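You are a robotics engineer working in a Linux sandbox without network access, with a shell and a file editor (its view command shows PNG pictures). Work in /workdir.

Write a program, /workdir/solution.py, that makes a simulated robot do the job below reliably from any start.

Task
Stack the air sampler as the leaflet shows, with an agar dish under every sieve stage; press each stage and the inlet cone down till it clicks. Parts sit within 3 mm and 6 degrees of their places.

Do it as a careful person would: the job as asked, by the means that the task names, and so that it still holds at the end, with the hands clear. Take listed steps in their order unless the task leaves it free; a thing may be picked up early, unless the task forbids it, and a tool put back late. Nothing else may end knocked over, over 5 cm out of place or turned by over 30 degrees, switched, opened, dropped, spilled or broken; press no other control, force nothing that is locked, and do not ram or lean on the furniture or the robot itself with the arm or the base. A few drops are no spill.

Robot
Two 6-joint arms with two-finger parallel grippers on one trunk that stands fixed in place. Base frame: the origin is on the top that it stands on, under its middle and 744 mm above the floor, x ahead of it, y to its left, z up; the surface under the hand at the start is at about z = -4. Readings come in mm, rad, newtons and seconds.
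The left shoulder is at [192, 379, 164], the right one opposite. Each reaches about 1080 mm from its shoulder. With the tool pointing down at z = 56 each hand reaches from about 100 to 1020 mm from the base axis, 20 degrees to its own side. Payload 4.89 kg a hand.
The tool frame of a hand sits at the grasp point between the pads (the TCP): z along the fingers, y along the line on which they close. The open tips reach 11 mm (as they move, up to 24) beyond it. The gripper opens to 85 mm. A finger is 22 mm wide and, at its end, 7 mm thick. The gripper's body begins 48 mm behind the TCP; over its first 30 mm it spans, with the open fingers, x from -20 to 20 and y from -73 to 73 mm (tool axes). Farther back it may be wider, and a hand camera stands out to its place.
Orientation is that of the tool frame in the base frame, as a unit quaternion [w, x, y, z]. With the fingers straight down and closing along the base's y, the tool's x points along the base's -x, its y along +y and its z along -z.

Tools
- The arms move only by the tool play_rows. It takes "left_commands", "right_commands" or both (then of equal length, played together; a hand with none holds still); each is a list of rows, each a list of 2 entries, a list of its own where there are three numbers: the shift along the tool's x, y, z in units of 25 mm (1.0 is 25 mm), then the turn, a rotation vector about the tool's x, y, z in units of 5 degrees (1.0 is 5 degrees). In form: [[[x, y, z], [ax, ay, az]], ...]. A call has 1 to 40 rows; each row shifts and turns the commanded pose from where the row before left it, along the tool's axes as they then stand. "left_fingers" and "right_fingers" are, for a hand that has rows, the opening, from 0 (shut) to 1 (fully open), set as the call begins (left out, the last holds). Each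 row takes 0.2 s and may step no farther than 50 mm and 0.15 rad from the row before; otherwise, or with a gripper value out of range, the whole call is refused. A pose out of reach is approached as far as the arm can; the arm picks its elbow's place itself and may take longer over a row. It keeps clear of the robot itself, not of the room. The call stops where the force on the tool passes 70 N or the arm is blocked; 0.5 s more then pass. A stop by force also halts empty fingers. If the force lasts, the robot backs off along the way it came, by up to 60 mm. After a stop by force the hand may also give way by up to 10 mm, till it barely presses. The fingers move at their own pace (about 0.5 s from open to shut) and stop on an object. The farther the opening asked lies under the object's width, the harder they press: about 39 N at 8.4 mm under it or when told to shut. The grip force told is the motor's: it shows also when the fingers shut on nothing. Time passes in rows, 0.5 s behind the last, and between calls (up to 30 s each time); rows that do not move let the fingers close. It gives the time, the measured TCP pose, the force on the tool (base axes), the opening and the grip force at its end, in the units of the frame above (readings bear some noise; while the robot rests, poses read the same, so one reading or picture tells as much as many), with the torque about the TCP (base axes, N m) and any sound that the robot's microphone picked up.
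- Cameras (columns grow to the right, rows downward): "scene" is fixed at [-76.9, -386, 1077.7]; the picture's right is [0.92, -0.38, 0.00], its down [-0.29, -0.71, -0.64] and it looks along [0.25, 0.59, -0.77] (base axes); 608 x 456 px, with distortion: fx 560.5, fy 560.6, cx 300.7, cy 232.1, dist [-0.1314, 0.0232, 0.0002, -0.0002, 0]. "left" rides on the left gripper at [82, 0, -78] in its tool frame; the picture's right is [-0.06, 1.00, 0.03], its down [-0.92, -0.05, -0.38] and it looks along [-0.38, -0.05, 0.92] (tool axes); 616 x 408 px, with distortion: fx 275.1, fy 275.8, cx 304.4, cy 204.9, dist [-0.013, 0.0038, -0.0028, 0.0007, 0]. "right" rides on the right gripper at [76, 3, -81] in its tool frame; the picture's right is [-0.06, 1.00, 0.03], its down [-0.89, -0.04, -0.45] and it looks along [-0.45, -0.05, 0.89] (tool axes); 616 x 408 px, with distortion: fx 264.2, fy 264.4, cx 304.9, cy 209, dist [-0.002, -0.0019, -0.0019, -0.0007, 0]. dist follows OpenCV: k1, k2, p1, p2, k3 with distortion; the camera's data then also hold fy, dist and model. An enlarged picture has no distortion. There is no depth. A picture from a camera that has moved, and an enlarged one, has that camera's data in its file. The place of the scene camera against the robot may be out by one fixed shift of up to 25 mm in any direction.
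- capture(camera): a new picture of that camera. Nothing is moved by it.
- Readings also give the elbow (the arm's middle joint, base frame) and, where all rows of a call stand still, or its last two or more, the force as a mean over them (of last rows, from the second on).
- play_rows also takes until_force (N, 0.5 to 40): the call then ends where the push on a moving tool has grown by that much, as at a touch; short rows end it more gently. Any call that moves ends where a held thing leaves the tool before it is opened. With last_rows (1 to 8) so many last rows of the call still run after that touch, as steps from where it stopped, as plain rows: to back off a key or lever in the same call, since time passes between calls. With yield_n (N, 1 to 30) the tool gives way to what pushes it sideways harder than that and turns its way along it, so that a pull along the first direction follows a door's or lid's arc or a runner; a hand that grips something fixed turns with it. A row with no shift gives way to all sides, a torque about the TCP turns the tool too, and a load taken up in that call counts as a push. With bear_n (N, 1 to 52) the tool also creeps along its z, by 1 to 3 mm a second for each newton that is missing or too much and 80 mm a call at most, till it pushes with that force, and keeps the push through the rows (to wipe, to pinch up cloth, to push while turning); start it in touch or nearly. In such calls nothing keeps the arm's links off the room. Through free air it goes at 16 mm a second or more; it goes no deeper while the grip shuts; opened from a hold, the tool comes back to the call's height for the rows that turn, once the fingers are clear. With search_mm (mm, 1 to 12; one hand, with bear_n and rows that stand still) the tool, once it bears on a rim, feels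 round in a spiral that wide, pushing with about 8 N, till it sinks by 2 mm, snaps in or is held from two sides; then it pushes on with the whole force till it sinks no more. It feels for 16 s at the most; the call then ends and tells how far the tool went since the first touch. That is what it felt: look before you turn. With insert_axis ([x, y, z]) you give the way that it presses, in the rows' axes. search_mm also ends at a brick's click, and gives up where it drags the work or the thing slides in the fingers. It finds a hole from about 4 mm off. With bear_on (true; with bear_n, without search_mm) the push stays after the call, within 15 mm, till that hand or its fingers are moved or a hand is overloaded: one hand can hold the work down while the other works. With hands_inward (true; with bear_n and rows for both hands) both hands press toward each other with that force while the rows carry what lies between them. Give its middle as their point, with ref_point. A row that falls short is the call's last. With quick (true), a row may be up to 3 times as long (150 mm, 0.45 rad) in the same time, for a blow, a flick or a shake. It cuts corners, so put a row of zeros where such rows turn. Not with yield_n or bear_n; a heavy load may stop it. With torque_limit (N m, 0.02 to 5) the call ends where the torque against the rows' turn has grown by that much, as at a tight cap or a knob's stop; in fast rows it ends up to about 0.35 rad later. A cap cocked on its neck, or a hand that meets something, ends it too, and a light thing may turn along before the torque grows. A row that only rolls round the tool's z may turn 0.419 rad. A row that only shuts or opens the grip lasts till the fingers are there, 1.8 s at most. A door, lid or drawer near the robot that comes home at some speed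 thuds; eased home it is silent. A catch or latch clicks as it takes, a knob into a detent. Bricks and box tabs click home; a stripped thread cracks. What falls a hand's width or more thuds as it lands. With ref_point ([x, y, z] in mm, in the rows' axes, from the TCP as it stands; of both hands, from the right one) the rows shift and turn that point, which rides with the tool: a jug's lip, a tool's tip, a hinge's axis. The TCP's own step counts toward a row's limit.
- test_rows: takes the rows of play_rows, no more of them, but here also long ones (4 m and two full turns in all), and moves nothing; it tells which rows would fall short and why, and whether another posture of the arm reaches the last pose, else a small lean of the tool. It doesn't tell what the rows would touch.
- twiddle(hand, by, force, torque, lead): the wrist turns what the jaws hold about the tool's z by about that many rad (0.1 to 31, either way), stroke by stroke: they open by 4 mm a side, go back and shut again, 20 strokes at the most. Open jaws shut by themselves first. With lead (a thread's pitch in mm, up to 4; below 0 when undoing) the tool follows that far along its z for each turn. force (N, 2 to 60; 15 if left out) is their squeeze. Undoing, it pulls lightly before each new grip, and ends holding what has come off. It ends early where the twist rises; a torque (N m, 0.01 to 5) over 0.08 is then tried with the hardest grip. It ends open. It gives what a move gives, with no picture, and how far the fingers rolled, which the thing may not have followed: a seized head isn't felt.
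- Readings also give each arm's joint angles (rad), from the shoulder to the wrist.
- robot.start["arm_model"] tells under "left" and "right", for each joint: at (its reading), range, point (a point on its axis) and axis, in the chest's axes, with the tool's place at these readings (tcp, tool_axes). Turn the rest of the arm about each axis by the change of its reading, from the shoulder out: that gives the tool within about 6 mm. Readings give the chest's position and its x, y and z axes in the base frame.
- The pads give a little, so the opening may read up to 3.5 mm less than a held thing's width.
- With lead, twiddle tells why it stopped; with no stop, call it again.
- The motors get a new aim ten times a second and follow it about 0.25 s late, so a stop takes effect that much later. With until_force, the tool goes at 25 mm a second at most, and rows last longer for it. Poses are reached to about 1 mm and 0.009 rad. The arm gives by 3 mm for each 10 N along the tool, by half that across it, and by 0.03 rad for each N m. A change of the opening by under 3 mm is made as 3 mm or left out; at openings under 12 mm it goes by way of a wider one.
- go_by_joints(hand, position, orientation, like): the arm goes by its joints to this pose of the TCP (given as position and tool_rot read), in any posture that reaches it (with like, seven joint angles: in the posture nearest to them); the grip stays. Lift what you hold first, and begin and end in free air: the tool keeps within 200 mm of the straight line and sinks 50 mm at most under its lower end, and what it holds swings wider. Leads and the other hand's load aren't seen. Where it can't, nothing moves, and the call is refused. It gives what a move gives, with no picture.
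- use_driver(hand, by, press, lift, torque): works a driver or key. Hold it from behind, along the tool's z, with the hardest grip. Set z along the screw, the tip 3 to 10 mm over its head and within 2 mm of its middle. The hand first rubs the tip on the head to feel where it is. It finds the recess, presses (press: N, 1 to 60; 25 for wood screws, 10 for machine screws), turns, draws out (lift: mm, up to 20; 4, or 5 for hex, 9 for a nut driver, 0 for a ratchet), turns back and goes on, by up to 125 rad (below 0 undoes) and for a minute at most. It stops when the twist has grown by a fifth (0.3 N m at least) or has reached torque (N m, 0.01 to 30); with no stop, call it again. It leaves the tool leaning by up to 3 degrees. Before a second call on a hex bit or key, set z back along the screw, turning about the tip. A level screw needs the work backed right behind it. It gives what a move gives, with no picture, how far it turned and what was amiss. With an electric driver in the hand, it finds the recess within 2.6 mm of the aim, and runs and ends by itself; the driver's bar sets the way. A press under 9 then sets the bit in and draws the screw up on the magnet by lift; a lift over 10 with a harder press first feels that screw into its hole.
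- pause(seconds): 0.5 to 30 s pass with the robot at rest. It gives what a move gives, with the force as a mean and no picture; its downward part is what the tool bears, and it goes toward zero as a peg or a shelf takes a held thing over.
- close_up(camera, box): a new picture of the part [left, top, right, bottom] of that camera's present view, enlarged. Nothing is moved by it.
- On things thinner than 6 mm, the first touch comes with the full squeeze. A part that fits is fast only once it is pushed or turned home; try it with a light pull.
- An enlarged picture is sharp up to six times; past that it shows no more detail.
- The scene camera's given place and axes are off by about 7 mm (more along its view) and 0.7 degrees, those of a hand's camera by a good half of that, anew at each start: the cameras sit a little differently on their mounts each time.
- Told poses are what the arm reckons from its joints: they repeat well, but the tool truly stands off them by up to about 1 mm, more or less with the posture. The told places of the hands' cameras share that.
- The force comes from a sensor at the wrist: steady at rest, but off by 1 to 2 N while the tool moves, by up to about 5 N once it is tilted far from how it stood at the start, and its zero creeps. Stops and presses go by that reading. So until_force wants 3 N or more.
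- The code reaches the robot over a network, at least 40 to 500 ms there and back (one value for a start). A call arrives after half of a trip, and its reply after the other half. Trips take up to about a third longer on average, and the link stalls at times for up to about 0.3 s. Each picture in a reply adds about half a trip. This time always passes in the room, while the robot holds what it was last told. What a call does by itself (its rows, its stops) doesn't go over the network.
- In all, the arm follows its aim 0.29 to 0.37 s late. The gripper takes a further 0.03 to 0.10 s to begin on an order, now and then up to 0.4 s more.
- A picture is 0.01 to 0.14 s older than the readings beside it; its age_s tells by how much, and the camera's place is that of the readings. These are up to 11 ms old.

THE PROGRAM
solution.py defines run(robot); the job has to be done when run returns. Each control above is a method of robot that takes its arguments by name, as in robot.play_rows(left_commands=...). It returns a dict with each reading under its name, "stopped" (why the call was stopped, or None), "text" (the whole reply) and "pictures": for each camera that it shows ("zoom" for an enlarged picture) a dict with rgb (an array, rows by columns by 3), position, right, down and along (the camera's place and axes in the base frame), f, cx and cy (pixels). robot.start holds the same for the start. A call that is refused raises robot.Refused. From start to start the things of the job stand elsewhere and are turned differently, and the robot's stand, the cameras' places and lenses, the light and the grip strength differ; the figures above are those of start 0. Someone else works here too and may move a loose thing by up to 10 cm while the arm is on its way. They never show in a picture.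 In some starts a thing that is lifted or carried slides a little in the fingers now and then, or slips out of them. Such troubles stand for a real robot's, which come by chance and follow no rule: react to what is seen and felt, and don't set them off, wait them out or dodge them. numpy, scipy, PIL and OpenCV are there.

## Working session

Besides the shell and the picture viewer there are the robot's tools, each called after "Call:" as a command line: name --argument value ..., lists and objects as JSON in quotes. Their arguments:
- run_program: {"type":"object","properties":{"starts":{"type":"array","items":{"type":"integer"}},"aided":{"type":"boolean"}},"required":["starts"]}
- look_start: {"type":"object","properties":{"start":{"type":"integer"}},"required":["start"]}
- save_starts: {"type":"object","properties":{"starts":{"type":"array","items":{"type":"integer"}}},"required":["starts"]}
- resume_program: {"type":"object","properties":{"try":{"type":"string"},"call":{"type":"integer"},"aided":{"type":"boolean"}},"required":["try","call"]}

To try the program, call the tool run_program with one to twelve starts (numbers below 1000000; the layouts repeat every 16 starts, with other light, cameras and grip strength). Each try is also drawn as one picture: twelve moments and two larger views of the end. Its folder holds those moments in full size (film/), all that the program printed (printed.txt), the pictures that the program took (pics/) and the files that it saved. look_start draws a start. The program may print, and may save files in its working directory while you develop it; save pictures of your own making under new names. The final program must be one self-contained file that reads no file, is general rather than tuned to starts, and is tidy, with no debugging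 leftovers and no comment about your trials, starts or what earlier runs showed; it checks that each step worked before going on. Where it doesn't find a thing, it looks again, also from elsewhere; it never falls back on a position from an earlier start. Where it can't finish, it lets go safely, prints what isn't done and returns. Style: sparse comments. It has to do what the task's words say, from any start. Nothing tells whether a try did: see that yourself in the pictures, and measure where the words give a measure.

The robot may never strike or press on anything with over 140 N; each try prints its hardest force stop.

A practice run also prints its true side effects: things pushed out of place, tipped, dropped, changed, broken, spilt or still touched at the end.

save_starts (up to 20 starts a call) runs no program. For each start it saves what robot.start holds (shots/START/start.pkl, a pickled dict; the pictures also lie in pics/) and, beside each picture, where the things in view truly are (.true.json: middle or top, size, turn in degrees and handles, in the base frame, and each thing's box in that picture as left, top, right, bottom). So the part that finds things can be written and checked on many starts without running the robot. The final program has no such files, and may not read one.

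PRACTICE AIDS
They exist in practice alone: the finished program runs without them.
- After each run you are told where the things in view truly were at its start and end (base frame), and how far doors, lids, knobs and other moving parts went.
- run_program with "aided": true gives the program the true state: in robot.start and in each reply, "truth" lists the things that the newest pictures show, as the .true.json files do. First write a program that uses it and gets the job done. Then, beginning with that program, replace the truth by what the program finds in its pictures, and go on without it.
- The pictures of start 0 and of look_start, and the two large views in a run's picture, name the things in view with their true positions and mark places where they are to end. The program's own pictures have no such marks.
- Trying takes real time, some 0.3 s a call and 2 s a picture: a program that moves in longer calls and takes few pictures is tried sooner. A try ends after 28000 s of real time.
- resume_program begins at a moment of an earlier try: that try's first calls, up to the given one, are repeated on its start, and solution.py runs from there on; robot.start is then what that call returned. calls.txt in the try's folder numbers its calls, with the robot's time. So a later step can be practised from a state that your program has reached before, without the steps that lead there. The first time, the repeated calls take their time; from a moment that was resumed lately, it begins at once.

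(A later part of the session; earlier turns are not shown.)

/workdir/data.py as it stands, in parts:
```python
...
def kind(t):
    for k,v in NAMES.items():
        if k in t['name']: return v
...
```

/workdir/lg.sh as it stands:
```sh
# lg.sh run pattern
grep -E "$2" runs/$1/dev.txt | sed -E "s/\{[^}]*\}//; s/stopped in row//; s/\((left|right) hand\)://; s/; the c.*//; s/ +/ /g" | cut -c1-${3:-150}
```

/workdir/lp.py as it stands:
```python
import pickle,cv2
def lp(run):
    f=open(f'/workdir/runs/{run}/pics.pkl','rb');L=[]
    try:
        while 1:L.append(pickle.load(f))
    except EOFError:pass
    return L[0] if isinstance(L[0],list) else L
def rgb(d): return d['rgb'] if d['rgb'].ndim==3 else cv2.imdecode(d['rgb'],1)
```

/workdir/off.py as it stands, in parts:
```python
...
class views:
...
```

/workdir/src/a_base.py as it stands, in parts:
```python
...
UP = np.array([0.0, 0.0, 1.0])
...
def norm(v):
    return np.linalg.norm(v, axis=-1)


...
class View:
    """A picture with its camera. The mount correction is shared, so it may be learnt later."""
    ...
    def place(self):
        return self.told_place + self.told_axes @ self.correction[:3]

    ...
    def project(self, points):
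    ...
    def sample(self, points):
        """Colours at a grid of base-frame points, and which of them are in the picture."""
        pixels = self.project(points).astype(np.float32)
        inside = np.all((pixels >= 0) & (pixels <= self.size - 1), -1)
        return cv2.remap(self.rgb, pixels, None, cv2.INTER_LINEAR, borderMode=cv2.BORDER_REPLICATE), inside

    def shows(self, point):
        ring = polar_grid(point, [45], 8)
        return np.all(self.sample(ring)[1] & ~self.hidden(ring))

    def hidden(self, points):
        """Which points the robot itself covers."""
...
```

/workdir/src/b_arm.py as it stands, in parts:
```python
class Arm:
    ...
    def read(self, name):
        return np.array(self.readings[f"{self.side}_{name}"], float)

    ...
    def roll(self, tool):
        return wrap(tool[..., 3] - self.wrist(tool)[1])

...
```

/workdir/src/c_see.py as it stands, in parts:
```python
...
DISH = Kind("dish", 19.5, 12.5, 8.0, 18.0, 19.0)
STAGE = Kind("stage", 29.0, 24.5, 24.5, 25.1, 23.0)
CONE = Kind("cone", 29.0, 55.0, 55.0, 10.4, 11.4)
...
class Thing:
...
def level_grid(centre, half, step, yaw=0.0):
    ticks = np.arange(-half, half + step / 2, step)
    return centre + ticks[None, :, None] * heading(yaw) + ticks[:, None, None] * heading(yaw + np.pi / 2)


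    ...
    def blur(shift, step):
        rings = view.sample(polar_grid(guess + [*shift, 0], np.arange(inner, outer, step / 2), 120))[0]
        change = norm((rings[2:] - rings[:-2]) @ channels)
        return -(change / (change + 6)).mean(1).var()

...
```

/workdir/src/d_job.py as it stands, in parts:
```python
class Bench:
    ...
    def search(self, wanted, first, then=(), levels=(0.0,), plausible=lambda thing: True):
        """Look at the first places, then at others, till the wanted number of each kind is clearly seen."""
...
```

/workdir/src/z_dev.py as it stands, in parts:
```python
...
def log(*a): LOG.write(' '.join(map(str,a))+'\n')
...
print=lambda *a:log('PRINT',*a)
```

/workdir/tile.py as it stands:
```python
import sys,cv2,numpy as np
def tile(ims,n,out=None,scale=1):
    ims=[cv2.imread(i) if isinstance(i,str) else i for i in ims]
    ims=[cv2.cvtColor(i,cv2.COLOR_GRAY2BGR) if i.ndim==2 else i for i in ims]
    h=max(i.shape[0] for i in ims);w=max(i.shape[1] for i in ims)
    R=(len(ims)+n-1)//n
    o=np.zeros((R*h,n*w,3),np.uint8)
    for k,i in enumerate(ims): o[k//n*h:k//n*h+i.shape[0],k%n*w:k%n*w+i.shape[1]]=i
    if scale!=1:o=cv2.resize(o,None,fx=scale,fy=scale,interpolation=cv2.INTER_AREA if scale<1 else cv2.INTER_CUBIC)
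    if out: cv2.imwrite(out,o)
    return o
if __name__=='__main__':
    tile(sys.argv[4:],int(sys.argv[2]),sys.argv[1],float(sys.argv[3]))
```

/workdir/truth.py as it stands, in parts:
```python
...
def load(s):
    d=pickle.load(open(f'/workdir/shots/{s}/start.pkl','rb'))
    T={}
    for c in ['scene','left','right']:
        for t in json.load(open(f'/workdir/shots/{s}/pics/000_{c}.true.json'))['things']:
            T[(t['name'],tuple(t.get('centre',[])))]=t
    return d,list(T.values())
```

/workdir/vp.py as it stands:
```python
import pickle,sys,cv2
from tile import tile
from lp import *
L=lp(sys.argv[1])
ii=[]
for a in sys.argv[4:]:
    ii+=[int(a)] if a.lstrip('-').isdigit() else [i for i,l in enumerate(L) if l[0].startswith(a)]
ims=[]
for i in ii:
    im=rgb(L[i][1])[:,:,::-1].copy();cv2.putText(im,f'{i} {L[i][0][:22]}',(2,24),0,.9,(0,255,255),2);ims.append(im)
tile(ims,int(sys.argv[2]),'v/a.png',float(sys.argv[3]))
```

```bash
cd /workdir && grep -n -E "PRINT" runs/025_start202/dev.txt | cut -c1-120; grep -n -B6 -A3 "PRINT" runs/025_start201/dev.txt | cut -c1-220 | head -30
```

```text
328:PRINT Trouble: stopped in row 6 (left hand): the held thing left the tool; the commanded pose is now the measured on
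380:PRINT Trouble: the stage does not go into its seat.
429:PRINT Trouble: the stage does not go into its seat.
537:PRINT Trouble: stopped in row 10 (left hand): the held thing left the tool; the commanded pose is now the measured o
591:PRINT Trouble: stopped in row 3 (left hand): the held thing left the tool; the commanded pose is now the measured on
749:PRINT The sampler is stacked.
768-  516 r move<go<take_aim 12  [ 263.9  -290.4    59.8     0.26    0.3 ] F [-0.1  0.7  2. ] w 54.0 0.1  
769-TRACE 69 dish [ 211.33 -309.21    2.95] [ 200.94 -306.81    2.95] 0.994 [1. 0.]
770-MEAS dish [ 200.94 -306.81   -5.03] 
771-  518 r move<go<take_aim 2  [ 205.1  -305.3    59.3     0.26    0.3 ] F [-0.4  0.1  1.3] w 54.0 0.0  
772-!! play a pose is out of reach
773-!! play a pose is out of reach
774:PRINT Trouble: a pose is out of reach.
775-  520 r move<back_off<let_go 3  [ 204.7  -305.8    98.8     0.27    0.3 ] F [-0.2  0.4  0.9] w 54.0 0.1  
776-  524 r move<try_go<overlook 11  [ 398.2  -309.4   380.7     0.38    0.15] F [-0.5  0.4  0.6] w 54.0 0.1  
777-  525 r move<try_go<overlook 2  [ 378.2  -255.7   379.3     0.38    0.15] F [0.1 0.3 0.6] w 54.0 0.1  
--
1335-  939 r press<finish 6 {'bear_n': 38} [354.6  -17.8  246.3    0.79  -0.  ] F [-3.8 -1.6 35.9] w 14.8 8.2  snap
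1336-  940 r move<settle<feel_rim 1  [353.9  -18.8  246.4    0.79   0.  ] F [-0.8  0.6  3.1] w 15.6 0.0 stopped in row 1 (right hand): the held thing left the tool; the commanded pose is now the measured one 
1337-  941 r move<settle<feel_rim 1  [354.   -18.9  255.8    0.79   0.  ] F [-0.8  0.1  1. ] w 16.0 0.1  
1338-  943 r feel<feel_rim 10 {'until_force': 4} [354.3  -18.5  246.6    0.79   0.  ] F [-1.3  0.3  1.9] w 16.0 0.1 stopped in row 8 (right hand): touch; the commanded pose now lies on the row's line, as far along as the
1339-RIM 222.63 over -0.15
1340-  944 r move<press<finish 3  [353.2  -19.4  276.6    0.79  -0.  ] F [-0.8  0.4  0.8] w 16.0 0.1  
1341:PRINT The sampler is stacked.
1342-  946 l move<try_go<withdraw 1  [258.8  730.7  380.     1.    -0.01] F [-0.4 -0.1  0.6] w 73.3 0.1  
1343-  947 r move<try_go<withdraw 3  [353.3  -19.3  380.3    0.79  -0.01] F [-0.5 -0.2  0.9] w 16.0 0.0  
1344-REAL 951.0444667339325
```

```bash
cd /workdir && sed -n '328,381p;430,470p' runs/025_start202/dev.txt | grep -E "MEAS|HOLD|ROUND|FLOOR|feel<|fingers<grip|put_on [0-9]|SEARCH|APPR" | sed -E "s/\{[^}]*\}//; s/stopped in row//; s/\((left|right) hand\)://; s/; the c.*//; s/ +/ /g" | cut -c1-140; sed -n '328,470p' runs/025_start202/dev.txt | grep TRACE | cut -c1-100
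```

```text
SEARCH [('stage', 516, 702, 0.93, 26), ('stage', 402, 746, 0.92, 28), ('stage', 373, 693, 0.84, 45)]
APPR left yellow [373.91 693.05 28.05 1.05 0. ]
MEAS yellow [373.12 694.36 3.46] 
 450 l feel<straddle 20 [373.3 694. 19.7 1.05 -0. ] F [0.3 0.1 1.8] w 72.0 0.1 19 touch
FLOOR yellow 4.0 0.55
 452 l fingers<grip<pick 2 [372.7 694.6 28.8 1.05 0. ] F [ 0.1 -0.2 0.1] w 55.7 32.9 
 454 l feel<grip<pick 4 [372.5 694.4 36.5 1.05 0. ] F [ 0.4 -0.5 -0.6] w 55.7 32.9 
HOLD [-0.07 -0. 24.8 ]
APPR left yellow [373.39 388.59 151.51 0.26 0. ]
MEAS dish [373.36 388.69 114.66] 
ROUND [373.59 389.13 119.07] [-0.23 -0.44]
 462 l move<put_on 4 [373.8 388.8 201.7 0.26 0.01] F [ 0. 0.1 -0.1] w 55.2 32.0 
 465 l feel<lower<put_on 9 [374.2 388.9 152.7 0.26 -0. ] F [ 0.3 -0.4 0.6] w 55.2 31.3 3 touch
 467 l put_on 7 [374.3 388.9 152.6 0.26 -0. ] F [-1. -0.8 5.4] w 55.2 32.6 
 468 l move<put_on 1 [374.3 389.1 158.4 0.26 -0. ] F [ 0.4 -0.3 -0.2] w 55.2 32.0 
 472 l feel<lower<put_on 9 [372.1 393.2 152.7 0.26 0. ] F [ 0.4 -0.2 1.2] w 55.2 32.1 3 touch
 473 l move<put_on 1 [372.3 393.6 158.2 0.26 0. ] F [-0.1 0. -0.6] w 55.2 31.8 
 476 l feel<lower<put_on 8 [373.7 388.8 152.4 0.26 0. ] F [0. 0.1 1. ] w 55.2 31.7 6 touch
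 478 l put_on 7 [373.8 388.9 152.3 0.26 0. ] F [-0.4 -0.2 3.3] w 55.2 32.2 
 479 l move<put_on 1 [373.4 388.8 158.9 0.26 0. ] F [-0.1 0. -0.3] w 55.2 32.2 
 482 l feel<lower<put_on 8 [371.2 388.1 152. 0.26 -0. ] F [0. 0.2 1.5] w 55.2 31.9 7 touch
 484 l put_on 7 [371.2 388.1 151.9 0.26 -0. ] F [-0.1 0. 3.1] w 55.2 31.8 
 485 l move<put_on 1 [371.4 388.1 158.1 0.26 -0.01] F [-0.3 0. -0.3] w 55.2 32.1 
 488 l feel<lower<put_on 9 [375.6 389.6 152.2 0.26 0. ] F [ 0.4 -0.2 1.4] w 55.2 31.7 7 touch
 491 l put_on 7 [375.7 389.7 152.2 0.26 0. ] F [ 0.1 -0.2 3. ] w 55.2 31.8 
 492 l move<put_on 1 [375.5 389.7 158.6 0.26 0. ] F [ 0.2 0.1 -0.3] w 55.2 32.8 
 495 l feel<lower<put_on 9 [369.9 388.1 144.7 0.26 0. ] F [ 0. -0.1 0.4] w 55.2 31.6 
 497 l move<put_on 4 [372.7 388.4 182.5 0.26 -0. ] F [ 0.4 -0.3 -0.7] w 55.2 32.0 
 576 l feel<set_down<let_go 24 [372.5 696.1 28.7 1.05 0. ] F [-0.3 -0.1 0.8] w 55.2 30.8 24 touch
SEARCH [('stage', 517, 704, 0.95, 26), ('stage', 404, 747, 0.93, 24), ('stage', 375, 695, 0.87, 45)]
APPR left yellow [508.45 478.4 24.05 1.05 0. ]
APPR left yellow [375.27 695.47 28.05 1.05 0. ]
APPR left yellow [508.45 478.4 24.05 1.05 0. ]
MEAS yellow [372.24 696.34 3.46] 
 629 l feel<straddle 20 [372.6 696.5 19.6 1.05 0. ] F [0.1 0.1 0.9] w 72.5 0.7 20 touch
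TRACE 62 stage [373.91 693.05  27.47] [373.12 694.36  27.47] 0.965 [ 1.   48.24]
TRACE 64 dish [373.39 388.59 122.5 ] [373.36 388.69 122.5 ] 1.004 [1. 0.]
TRACE 68 stage [373.24 695.6   27.47] [373.07 696.04  27.47] 0.969 [ 1.   48.65]
TRACE 70 dish [373.59 389.13 122.5 ] [373.6  389.16 122.5 ] 1.004 [1. 0.]
TRACE 82 stage [375.27 695.47  27.47] [372.24 696.34  27.47] 0.971 [ 1.  48.8]
```

```bash
cd /workdir && sed -n '322,328p' runs/025_start202/dev.txt | cut -c1-150; sed -n '470,520p' runs/025_start202/dev.txt | grep -E "TRACE|HOLD|fingers<grip" | cut -c1-110; python3 vp.py 025_start202 5 0.5 52 53 62 63 64 65 68 71 82 84
```

```text
  425 l feel<grip<pick 5 {'until_force': 4} [310.7  772.8   36.4    1.31   0.  ] F [ 1.  -0.1 -1.7] w 55.7 35.0  
  427 l move<pick 3  [310.7  772.4   69.8    1.31   0.  ] F [ 0.6 -0.7 -1.2] w 55.7 34.6  
HOLD [ 0.25  0.   24.11]
APPR left yellow [373.39 388.59 151.51   0.26   0.  ]
  429 l move<carry<find_seat 9  [412.8  625.4   70.2    0.86   0.03] F [ 0.9  0.5 -0.1] w 48.0 0.0 stopped in row 6 (left hand): the held thing left t
!! find_seat stopped in row 6 (left hand): the held thing left the tool; the commanded pose is now the measured one
PRINT Trouble: stopped in row 6 (left hand): the held thing left the tool; the commanded pose is now the measured one.
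  632 l fingers<grip<pick 2  [372.4  696.1   28.8    1.05  -0.01] F [ 0.4  0.4 -0.1] w 55.2 29.9  
HOLD [ 0.05  0.   24.73]
TRACE 83 stage [508.45 478.4   23.47] [504.81 473.95  23.47] 0.974 [ 1.  48.6]
  662 l fingers<grip<pick 2  [504.6  474.2   24.7    1.04  -0.  ] F [-0.1 -0.3 -0.2] w 55.7 30.4  
HOLD [ 0.11 -0.   24.74]
TRACE 85 dish [373.64 389.33 122.5 ] [374.45 389.16 122.5 ] 1.002 [1. 0.]
TRACE 87 stage [373.62 389.23 138.66] [373.82 389.58 138.66] 0.982 [ 1.  48.2]
```

View /workdir/v/a.png

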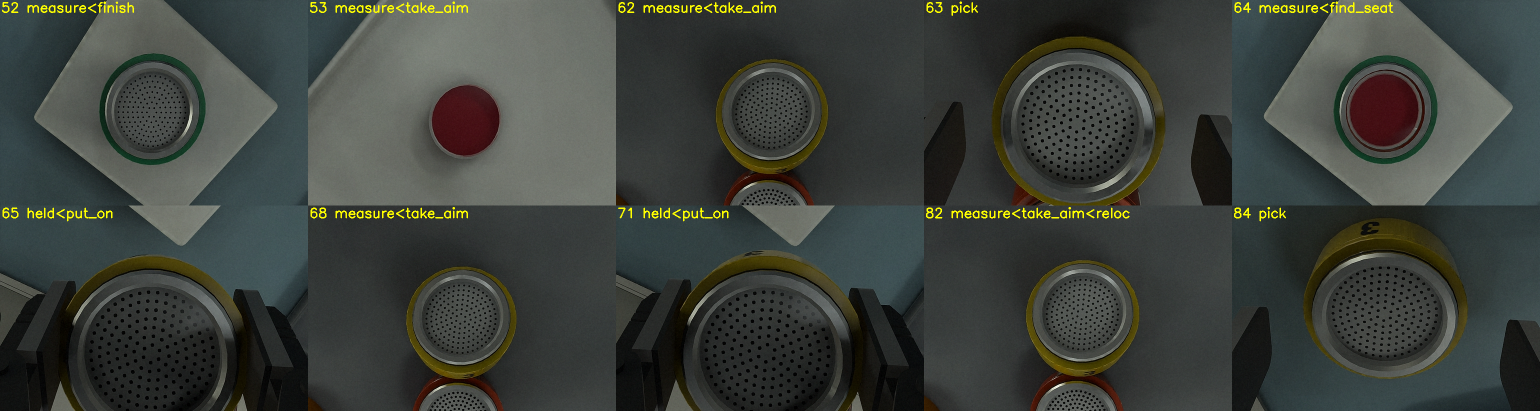

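```bash
cd /workdir && grep -E "^TRUE" runs/0*/dev.txt | grep -v leaflet | awk '{t=$NF; if (t>40 && t<140) print}' | cut -c1-140 | head -30; cat off.py; grep -l "Stopped" runs/0[12]*/dev.txt | tr '\n' ' '; ls -la runs/019_*/pics.pkl runs/02[0-4]_*/pics.pkl 2>/dev/null | awk '{print $5,$9}' | tr '\n' ' '
```

```text
runs/022_start1/dev.txt:TRUE purple sieve stage (470.0, 440.0, 38.0) 129
runs/022_start1/dev.txt:TRUE purple sieve stage (470.0, 441.0, 28.0) 125
runs/022_start12/dev.txt:TRUE blue sieve stage (602.0, -544.0, 20.0) 90
runs/022_start5/dev.txt:TRUE small agar dish (435.0, 420.0, 18.0) 90
runs/023_start12/dev.txt:TRUE inlet cone (315.0, -478.0, 14.0) 114
runs/024_start1/dev.txt:TRUE orange sieve stage (500.0, 337.0, 29.0) 90
runs/024_start102/dev.txt:TRUE purple sieve stage (401.0, 557.0, 24.0) 90
runs/024_start8/dev.txt:TRUE small agar dish (407.0, 343.0, 15.0) 90
runs/024_start8/dev.txt:TRUE small agar dish (372.0, 311.0, 15.0) 76
runs/024_start8/dev.txt:TRUE small agar dish (399.0, 331.0, 15.0) 59
exec(''.join(open(f'/workdir/src/{f}.py').read() for f in('a_base','b_arm','c_see','d_job')))
import pickle,glob
from tile import tile
np.set_printoptions(precision=2,suppress=True,linewidth=200,legacy='1.25')
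from lp import *
class views:
    def __init__(s,run): s.L=lp(run)
    def __len__(s): return len(s.L)
    def __getitem__(s,i):
        w,d=s.L[i];v=View.__new__(View);v.__dict__.update(d);v.rgb=rgb(d).astype(np.float32);v.who=w;return v
def plot(P,T=()):
    im=np.zeros((330,700,3),np.uint8)
    for p in P[np.argsort(P[:,2])]:
        c=cv2.applyColorMap(np.uint8([[min(255,p[2]*.7)]]),cv2.COLORMAP_JET)[0,0].tolist()
        cv2.circle(im,(int(380-p[1]/3),int(300-p[0]/3)),1,c,-1)
    return im
def pairs(V):
    W=[]
    for v in V:
        if v.who.startswith('calib'):break
        if v.who.startswith('wide'):W.append(v)
    return [(a,b) for a,b in zip(W,W[1:]) if 50<norm(a.place-b.place)<62]
import re
def job(run):
    from truth import load
    s=int(run.split('start')[1]);d=load(s if s<32 else s%16)[0]
    class R:
        start=d
        def capture(s,camera):return d
    j=Job(R());V=views(run);W=[]
    for i in range(len(V)):
        if V.L[i][0].startswith('calib'):break
        if V.L[i][0].startswith('wide'):W.append(V[i])
    j.clouds=[]
    for a,b in zip(W,W[1:]):
        if 50<norm(a.place-b.place)<62: j.add_relief((a,b))
    K={k.name:k for k in(DISH,STAGE,CONE,PUMP)}
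    F=[Thing(K[n],np.array([x,y,0.])) for n,x,y,_,_ in eval(re.search('SEARCH (.*)',open(f'/workdir/runs/{run}/dev.txt').read())[1])]
    j.overlook=lambda *a:None;j.map_scenery(F);j.stack=F[:1];j.loose=F[1:];j.builder=j.nearest_arms(F[0].foot)[0]
    return j
def top(P,c,half=350):
    im=np.zeros((half,half,3),np.uint8)
    for p in P[np.argsort(P[:,2])]:
        cv2.circle(im,(int((half-p[1]+c[1])/2),int((half-p[0]+c[0])/2)),1,cv2.applyColorMap(np.uint8([[min(255,max(0,p[2])*.8)]]),cv2.COLORMAP_JET)[0,0].tolist(),-1)
    return im
def put(arm,t,w=70):
    arm.readings[arm.side+'_position']=t[:3];arm.readings[arm.side+'_tool_rot']=np.roll(Rotation.from_matrix(axes(t)).as_quat(),1);arm.readings[arm.side+'_gripper_width']=w
runs/020_start0/dev.txt runs/022_start0/dev.txt runs/022_start1/dev.txt runs/022_start102/dev.txt runs/022_start12/dev.txt runs/022_start15/dev.txt runs/022_start5/dev.txt runs/022_start8/dev.txt runs/023_start12/dev.txt runs/024_start1/dev.txt runs/024_start102/dev.txt runs/024_start14/dev.txt runs/024_start8/dev.txt runs/025_start206/dev.txt 732040 runs/019_start1/pics.pkl 684702 runs/019_start12/pics.pkl 729530 runs/019_start13/pics.pkl 723774 runs/019_start18/pics.pkl 650647 runs/019_start3/pics.pkl 676480 runs/019_start4/pics.pkl 647794 runs/019_start7/pics.pkl 627772 runs/019_start8/pics.pkl 37403919 runs/020_start0/pics.pkl 79335890 runs/022_start0/pics.pkl 102500701 runs/022_start1/pics.pkl 88627730 runs/022_start102/pics.pkl 71521052 runs/022_start12/pics.pkl 102377625 runs/022_start15/pics.pkl 117410536 runs/022_start3/pics.pkl 129980669 runs/022_start5/pics.pkl 89833966 runs/022_start8/pics.pkl 80216749 runs/023_start12/pics.pkl 106658737 runs/024_start1/pics.pkl 43832023 runs/024_start102/pics.pkl 47036752 runs/024_start14/pics.pkl 57636808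 runs/024_start15/pics.pkl 88851562 runs/024_start8/pics.pkl 
```

```bash
cd /workdir && cat > e0.py <<'E'
exec(open('off.py').read())
C=[('022_start12',STAGE,(602,-544,20)),('022_start5',DISH,(435,420,18)),('023_start12',CONE,(315,-478,14)),('024_start1',STAGE,(500,337,29)),('024_start102',STAGE,(401,557,24)),('025_start206',DISH,(327,-100,14))]
ims=[];out=[]
for run,k,p in C:
    V=views(run);p=np.array(p,float);W=[]
    for i in range(len(V)-1,0,-1):
        if not V.L[i][0].startswith('wide') or len(W)>=24:break
        W.append(i)
    txt=open(f'runs/{run}/dev.txt').read();m=re.search(r'CAL \w+ ([\d.]+) \[.*?\] \[(.*?)\]',txt)
    out.append((run,k.name,p,float(m[1]),np.array(m[2].split(),float),[V.L[i] for i in W[::-1]]))
    n=0
    for i in W[::2]:
        v=V[i]
        if v.shows(p) and n<8:
            c=v.project(p);n+=1
            ims.append(cv2.resize(cv2.getRectSubPix(np.clip(v.rgb*1.6,0,255).astype(np.uint8)[:,:,::-1].copy(),(60,60),tuple(c)),(150,150),interpolation=cv2.INTER_CUBIC))
    ims+=[np.zeros((150,150,3),np.uint8)]*(8-n);print(run,len(W),n)
pickle.dump(out,open('edge.pkl','wb'))
tile(ims,8,'v/a.png',1)
E
python3 e0.py
```

```text
022_start12 24 5
022_start5 24 3
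023_start12 24 2
024_start1 24 8
024_start102 24 7
025_start206 24 8
```

View /workdir/v/a.png

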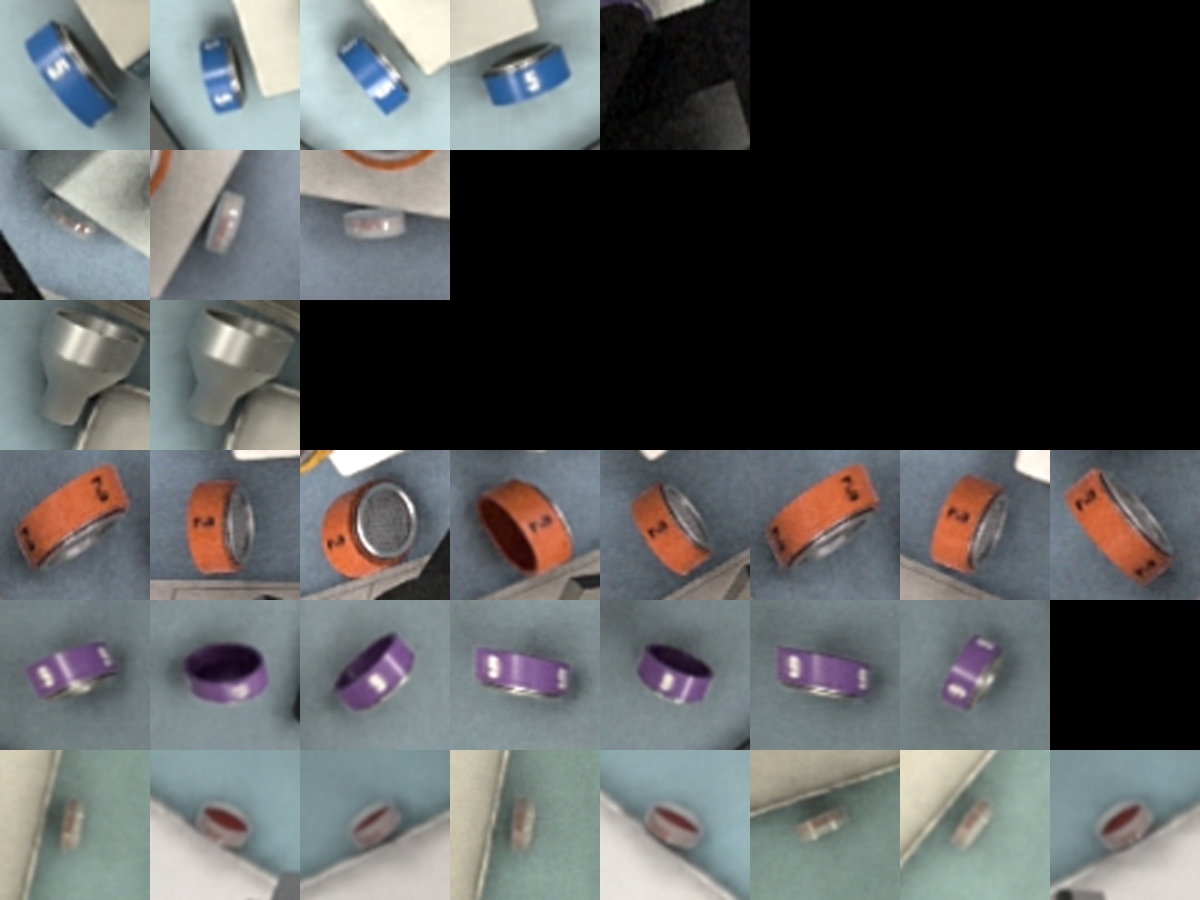

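```bash
cd /workdir && grep -n -E "^CAL|^ROUND|^MEAS" runs/025_start211/dev.txt | awk '/ 4[89][0-9]\./' | cut -c1-75 | tr -s ' ' | paste - - | head -30
```

```text
59:CAL left 1.0066 [-1.3 0.97 1.85 -0.08 -0.17 0.05] [307.87 488.61 -6	87:MEAS pump [307.73 488.73 -5.53] 
96:MEAS dish [308.02 488.27 52.35] 	97:ROUND [308. 488.83 56.88] [ 0.02 -0.55]
116:MEAS dish [307.95 488.26 52.32] 	117:ROUND [307.98 488.79 56.88] [-0.03 -0.53]
126:MEAS purple [308.25 488.81 52.32] 	155:MEAS purple [307.84 488.66 52.18] 
164:MEAS dish [308.37 487.94 72.53] 	165:ROUND [307.9 488.74 77.11] [ 0.47 -0.8 ]
184:MEAS dish [308.32 488.07 72.55] 	185:ROUND [307.8 488.85 77.11] [ 0.52 -0.78]
194:MEAS blue [308.04 488.52 72.55] 	239:MEAS blue [308.03 488.56 72.47] 
248:MEAS dish [306.45 490.31 92.64] 	249:ROUND [306.38 490.14 97.18] [0.07 0.17]
268:MEAS dish [306.29 490.15 92.62] 	269:ROUND [306.13 490.01 97.18] [0.16 0.13]
278:MEAS green [306.49 490.47 92.62] 	309:MEAS green [306.23 490.22 92.76] 
318:MEAS dish [307.31 490.34 112.93] 	319:ROUND [306.51 490.27 117.47] [0.8 0.06]
339:MEAS dish [307.18 489.85 112.93] 	340:ROUND [306.4 490.1 117.47] [ 0.79 -0.24]
349:MEAS yellow [306.54 490.3 112.93] 	380:MEAS yellow [306.34 489.86 112.89] 
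389:MEAS dish [306.25 490. 133.07] 	390:ROUND [306.23 490.08 137.61] [ 0.01 -0.08]
410:MEAS dish [306.57 489.86 133.07] 	411:ROUND [306.51 490. 137.61] [ 0.06 -0.13]
421:MEAS orange [306.62 490.29 133.07] 	450:MEAS orange [306.45 490.29 133.37] 
459:MEAS dish [306.71 489.96 153.54] 	460:ROUND [306.08 490.05 158.08] [ 0.63 -0.09]
480:MEAS dish [307.09 489.99 153.54] 	481:ROUND [306.49 490.02 158.08] [ 0.6 -0.04]
490:MEAS red [306.44 490.23 153.54] 	521:MEAS red [306.44 490.28 153.29] 
530:MEAS cone [306.62 490.22 173.47] 	
```

```bash
cd /workdir && sed -n '237,249p' runs/025_start211/dev.txt | sed -E "s/stopped in row//; s/\((left|right) hand\)://; s/; the c.*//; s/ +/ /g" | cut -c1-150
```

```text
 321 l move<go<carry 11 [357.1 539.5 161.8 0.78 0.1 ] F [ 0. -0.4 -1. ] w 39.3 26.5 
TRACE 49 stage [308.04 488.52 97.18] [308.03 488.56 97.18] 1.013 [ 1. 212.84]
MEAS blue [308.03 488.56 72.47] 
 324 l move<put_on 4 [307.9 488.2 161.6 0.78 -0. ] F [ 0.5 0.4 -1.1] w 39.3 27.0 
 325 l move<settle<lower 2 [307.1 488. 132.7 0.78 0. ] F [ 0.2 0.2 -0.2] w 39.3 27.2 
 327 l feel<lower<put_on 9 {'until_force': 4} [307.3 488.4 120.2 0.78 0. ] F [0.5 0.2 0.5] w 39.3 27.4 9 touch
 329 l fingers<put_on 2 [307.2 488.5 120.2 0.78 -0. ] F [ 0. -0.1 0.3] w 54.1 0.1 
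 330 l move<put_on 3 [307. 487.8 145. 0.78 0. ] F [-0.3 -0.2 -0.9] w 54.1 0.0 
APPR left dish [308.03 488.56 124.78 0.79 0. ]
 332 l move<go<finish 3 [356.8 540.3 162.3 0.79 0.09] F [-0.7 -0.9 -0.5] w 54.1 0.1 
TRACE 51 dish [308.03 488.56 100.75] [306.45 490.31 100.75] 1.039 [1. 0.]
MEAS dish [306.45 490.31 92.64] 
ROUND [306.38 490.14 97.18] [0.07 0.17]
```

```bash
cd /workdir && cat > e1.py <<'E'
exec(open('off.py').read())
import time
PROF={'dish':[(19.5,-6),(19.5,6)],'stage':[(29,-10),(29,10)],'cone':[(29,-10),(29,7),(11.4,27),(11.4,41)]}
def side_fit(view,grid,kind,scale,step,n=24):
    colours,inside=view.sample(grid);inside&=~view.hidden(grid)
    slope = cv2.Scharr(colours, -1, 1, 0) / 32 + 1j * cv2.Scharr(colours, -1, 0, 1) / 32
    sm=lambda a:ndimage.gaussian_filter(a,0.8)
    lines = inside * sm((slope ** 2).sum(-1)) / (sm((abs(slope) ** 2).sum(-1)) + 3.0 ** 2)
    half=np.array([h+1j*r for r,h in PROF[kind.name]])*scale/step
    corners=np.r_[half,half[::-1].conj()]
    fits=[]
    for yaw in np.arange(n)*(2 if kind is CONE else 1)*np.pi/n:
        c=corners*np.exp(1j*yaw);S=[]
        for a,b in zip(c,np.roll(c,1)):
            k=np.zeros((71,71),np.float32)
            for p in np.linspace(a,b,40)[5:-5]:k[35+round(p.imag),35+round(p.real)]+=1/30
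            S.append(cv2.filter2D(-(lines*np.exp(-2j*np.angle(b-a))).real.astype(np.float32),-1,k))
        fits.append((np.min(S,0)+np.mean(S,0))/2)
    return np.max(fits,0),np.argmax(fits,0)*(2 if kind is CONE else 1)*np.pi/n
K={k.name:k for k in(DISH,STAGE,CONE)}
def mk(d):
    v=View.__new__(View);v.__dict__.update(d);v.rgb=rgb(d).astype(np.float32);return v
if __name__=='__main__':
  for run,kn,p,sc,pump,L in pickle.load(open('edge.pkl','rb')):
    k=K[kn];o=[];t=time.time()
    for w,d in L[::2]:
        v=mk(d);z=pump[2]+k.radius*sc
        g=level_grid(np.r_[v.place[:2],z],300,1.5)
        f,y=side_fit(v,g,k,sc,1.5);near=norm((g-p)[...,:2])<25
        i=np.unravel_index((f*~near).argmax(),f.shape);j=np.unravel_index((f*near).argmax(),f.shape)
        o.append(f"[{norm((v.place-p)[:2]):.0f}: {f[j]*near.any():.2f} y{y[j]:.1f} | {f[i]:.2f}]")
    print(run,kn,round(time.time()-t),*o)
E
python3 e1.py
```

```text
022_start12 stage 12 [714: 0.00 y0.8 | 0.41] [1274: 0.00 y1.4 | 0.55] [940: 0.00 y1.4 | 0.30] [166: 0.71 y2.4 | 0.49] [126: 0.61 y2.2 | 0.79] [242: 0.61 y2.2 | 0.60] [492: 0.00 y0.8 | 0.44] [362: 0.47 y2.0 | 0.81] [114: 0.47 y2.4 | 0.48] [707: -0.00 y3.0 | 0.34] [1272: 0.00 y0.3 | 0.28] [942: 0.00 y2.9 | 0.46]
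022_start5 dish 12 [226: 0.00 y1.6 | 0.68] [588: 0.00 y0.0 | 0.51] [1174: 0.00 y1.8 | 0.28] [891: 0.00 y1.6 | 0.57] [77: 0.75 y0.0 | 0.81] [105: 0.64 y0.0 | 0.77] [355: 0.13 y0.4 | 0.44] [331: 0.00 y2.0 | 0.65] [213: 0.00 y1.7 | 0.68] [582: 0.00 y1.8 | 0.50] [1173: 0.00 y2.1 | 0.42] [900: 0.00 y1.7 | 0.63]
023_start12 cone 24 [197: 0.00 y6.0 | 0.38] [248: 0.00 y5.8 | 0.30] [222: 0.56 y0.8 | 0.24] [339: 0.00 y5.5 | 0.20] [230: 0.00 y5.2 | 0.31] [360: -0.00 y0.0 | 0.19] [198: 0.00 y6.0 | 0.39] [247: 0.00 y5.8 | 0.29] [223: 0.57 y0.8 | 0.25] [339: -0.00 y3.7 | 0.21] [231: 0.00 y5.8 | 0.32] [360: -0.00 y0.5 | 0.20]
024_start1 stage 12 [158: 0.77 y1.7 | 0.56] [397: 0.70 y1.4 | 0.57] [117: 0.79 y1.6 | 0.78] [303: 0.00 y3.0 | 0.47] [405: 0.00 y0.7 | 0.42] [203: 0.70 y1.7 | 0.60] [395: 0.70 y1.6 | 0.60] [143: 0.72 y1.6 | 0.76] [323: 0.68 y1.7 | 0.42] [412: 0.00 y1.6 | 0.41] [144: 0.74 y1.6 | 0.72] [202: 0.71 y1.7 | 0.56]
024_start102 stage 12 [177: 0.48 y0.8 | 0.75] [306: 0.00 y1.4 | 0.43] [167: 0.55 y0.8 | 0.55] [165: 0.51 y0.8 | 0.74] [459: 0.00 y1.6 | 0.83] [173: 0.23 y1.6 | 0.58] [274: 0.00 y1.7 | 0.54] [166: 0.52 y0.8 | 0.53] [188: 0.46 y0.9 | 0.69] [472: 0.00 y2.1 | 0.50] [165: 0.45 y0.8 | 0.52] [317: 0.26 y0.3 | 0.39]
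025_start206 dish 13 [166: 0.46 y1.8 | 0.72] [242: 0.64 y2.0 | 0.81] [31: 0.45 y1.7 | 0.66] [626: 0.00 y0.1 | 0.50] [28: 0.33 y1.7 | 0.51] [170: 0.51 y2.0 | 0.78] [30: 0.37 y1.4 | 0.66] [200: 0.61 y2.0 | 0.79] [211: 0.54 y1.8 | 0.68] [475: 0.00 y1.6 | 0.79] [590: -0.00 y0.9 | 0.62] [52: 0.44 y1.4 | 0.54]
```

```bash
cd /workdir && cat > e2.py <<'E'
exec(open('e1.py').read().split("if __name__")[0])
import warnings;warnings.simplefilter('ignore')
def edginess(views,grid,spread):
    maps=[]
    for view in views:
        colours,inside=view.sample(grid)
        edges=norm(ndimage.morphological_gradient(np.log(cv2.blur(colours,(2,2))+10),(3,3,1)))>0.16
        maps.append(np.ma.masked_where(~inside|view.hidden(grid),ndimage.maximum_filter(edges,spread)))
    return np.ma.stack(maps)
ims=[]
for run,kn,p,sc,pump,L in pickle.load(open('edge.pkl','rb')):
    k=K[kn];V=views(run);B=[]
    for i in range(len(V)):
        if V.L[i][0].startswith('calib'):break
        if V.L[i][0].startswith('widewide'):B.append(V[i])
    del V
    g=level_grid(pump+5*UP,520,2.0)
    b=edginess(B,g,5);n=edginess([mk(d) for w,d in L[-16:]],g,5)
    c=ndimage.gaussian_filter((n.sum(0)/(n.count(0)+1)-b.mean(0)).filled(0),3)
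    c*=norm(g-pump)>50
    near=norm((g-p)[...,:2])<30
    i=np.unravel_index((c*~near).argmax(),c.shape);j=np.unravel_index((c*near).argmax(),c.shape)
    print(run,kn,len(B),'true',c[j].round(2),(g[j]-p)[:2],'false',c[i].round(2),g[i][:2]-pump[:2])
    im=cv2.applyColorMap(np.uint8(np.clip(c,0,1)*255),cv2.COLORMAP_JET);cv2.circle(im,(int(j[1]),int(j[0])),22,(255,255,255),1);ims.append(im)
tile(ims,3,'v/a.png',.8)
E
python3 e2.py
```

```text
022_start12 stage 12 true 0.83 [22.94  3.5 ] false 0.79 [120. -38.]
022_start5 dish 12 true 0.44 [ 12.67 -14.77] false 0.76 [-274. -116.]
023_start12 cone 12 true 0.66 [13.99 -8.5 ] false 0.62 [-520. -432.]
024_start1 stage 14 true 0.9 [-19.02 -15.7 ] false 0.88 [  96. -102.]
024_start102 stage 14 true 0.92 [6.13 8.39] false 0.89 [116. 128.]
025_start206 dish 14 true 0.69 [4.34 9.67] false 0.75 [-482.  -86.]
```

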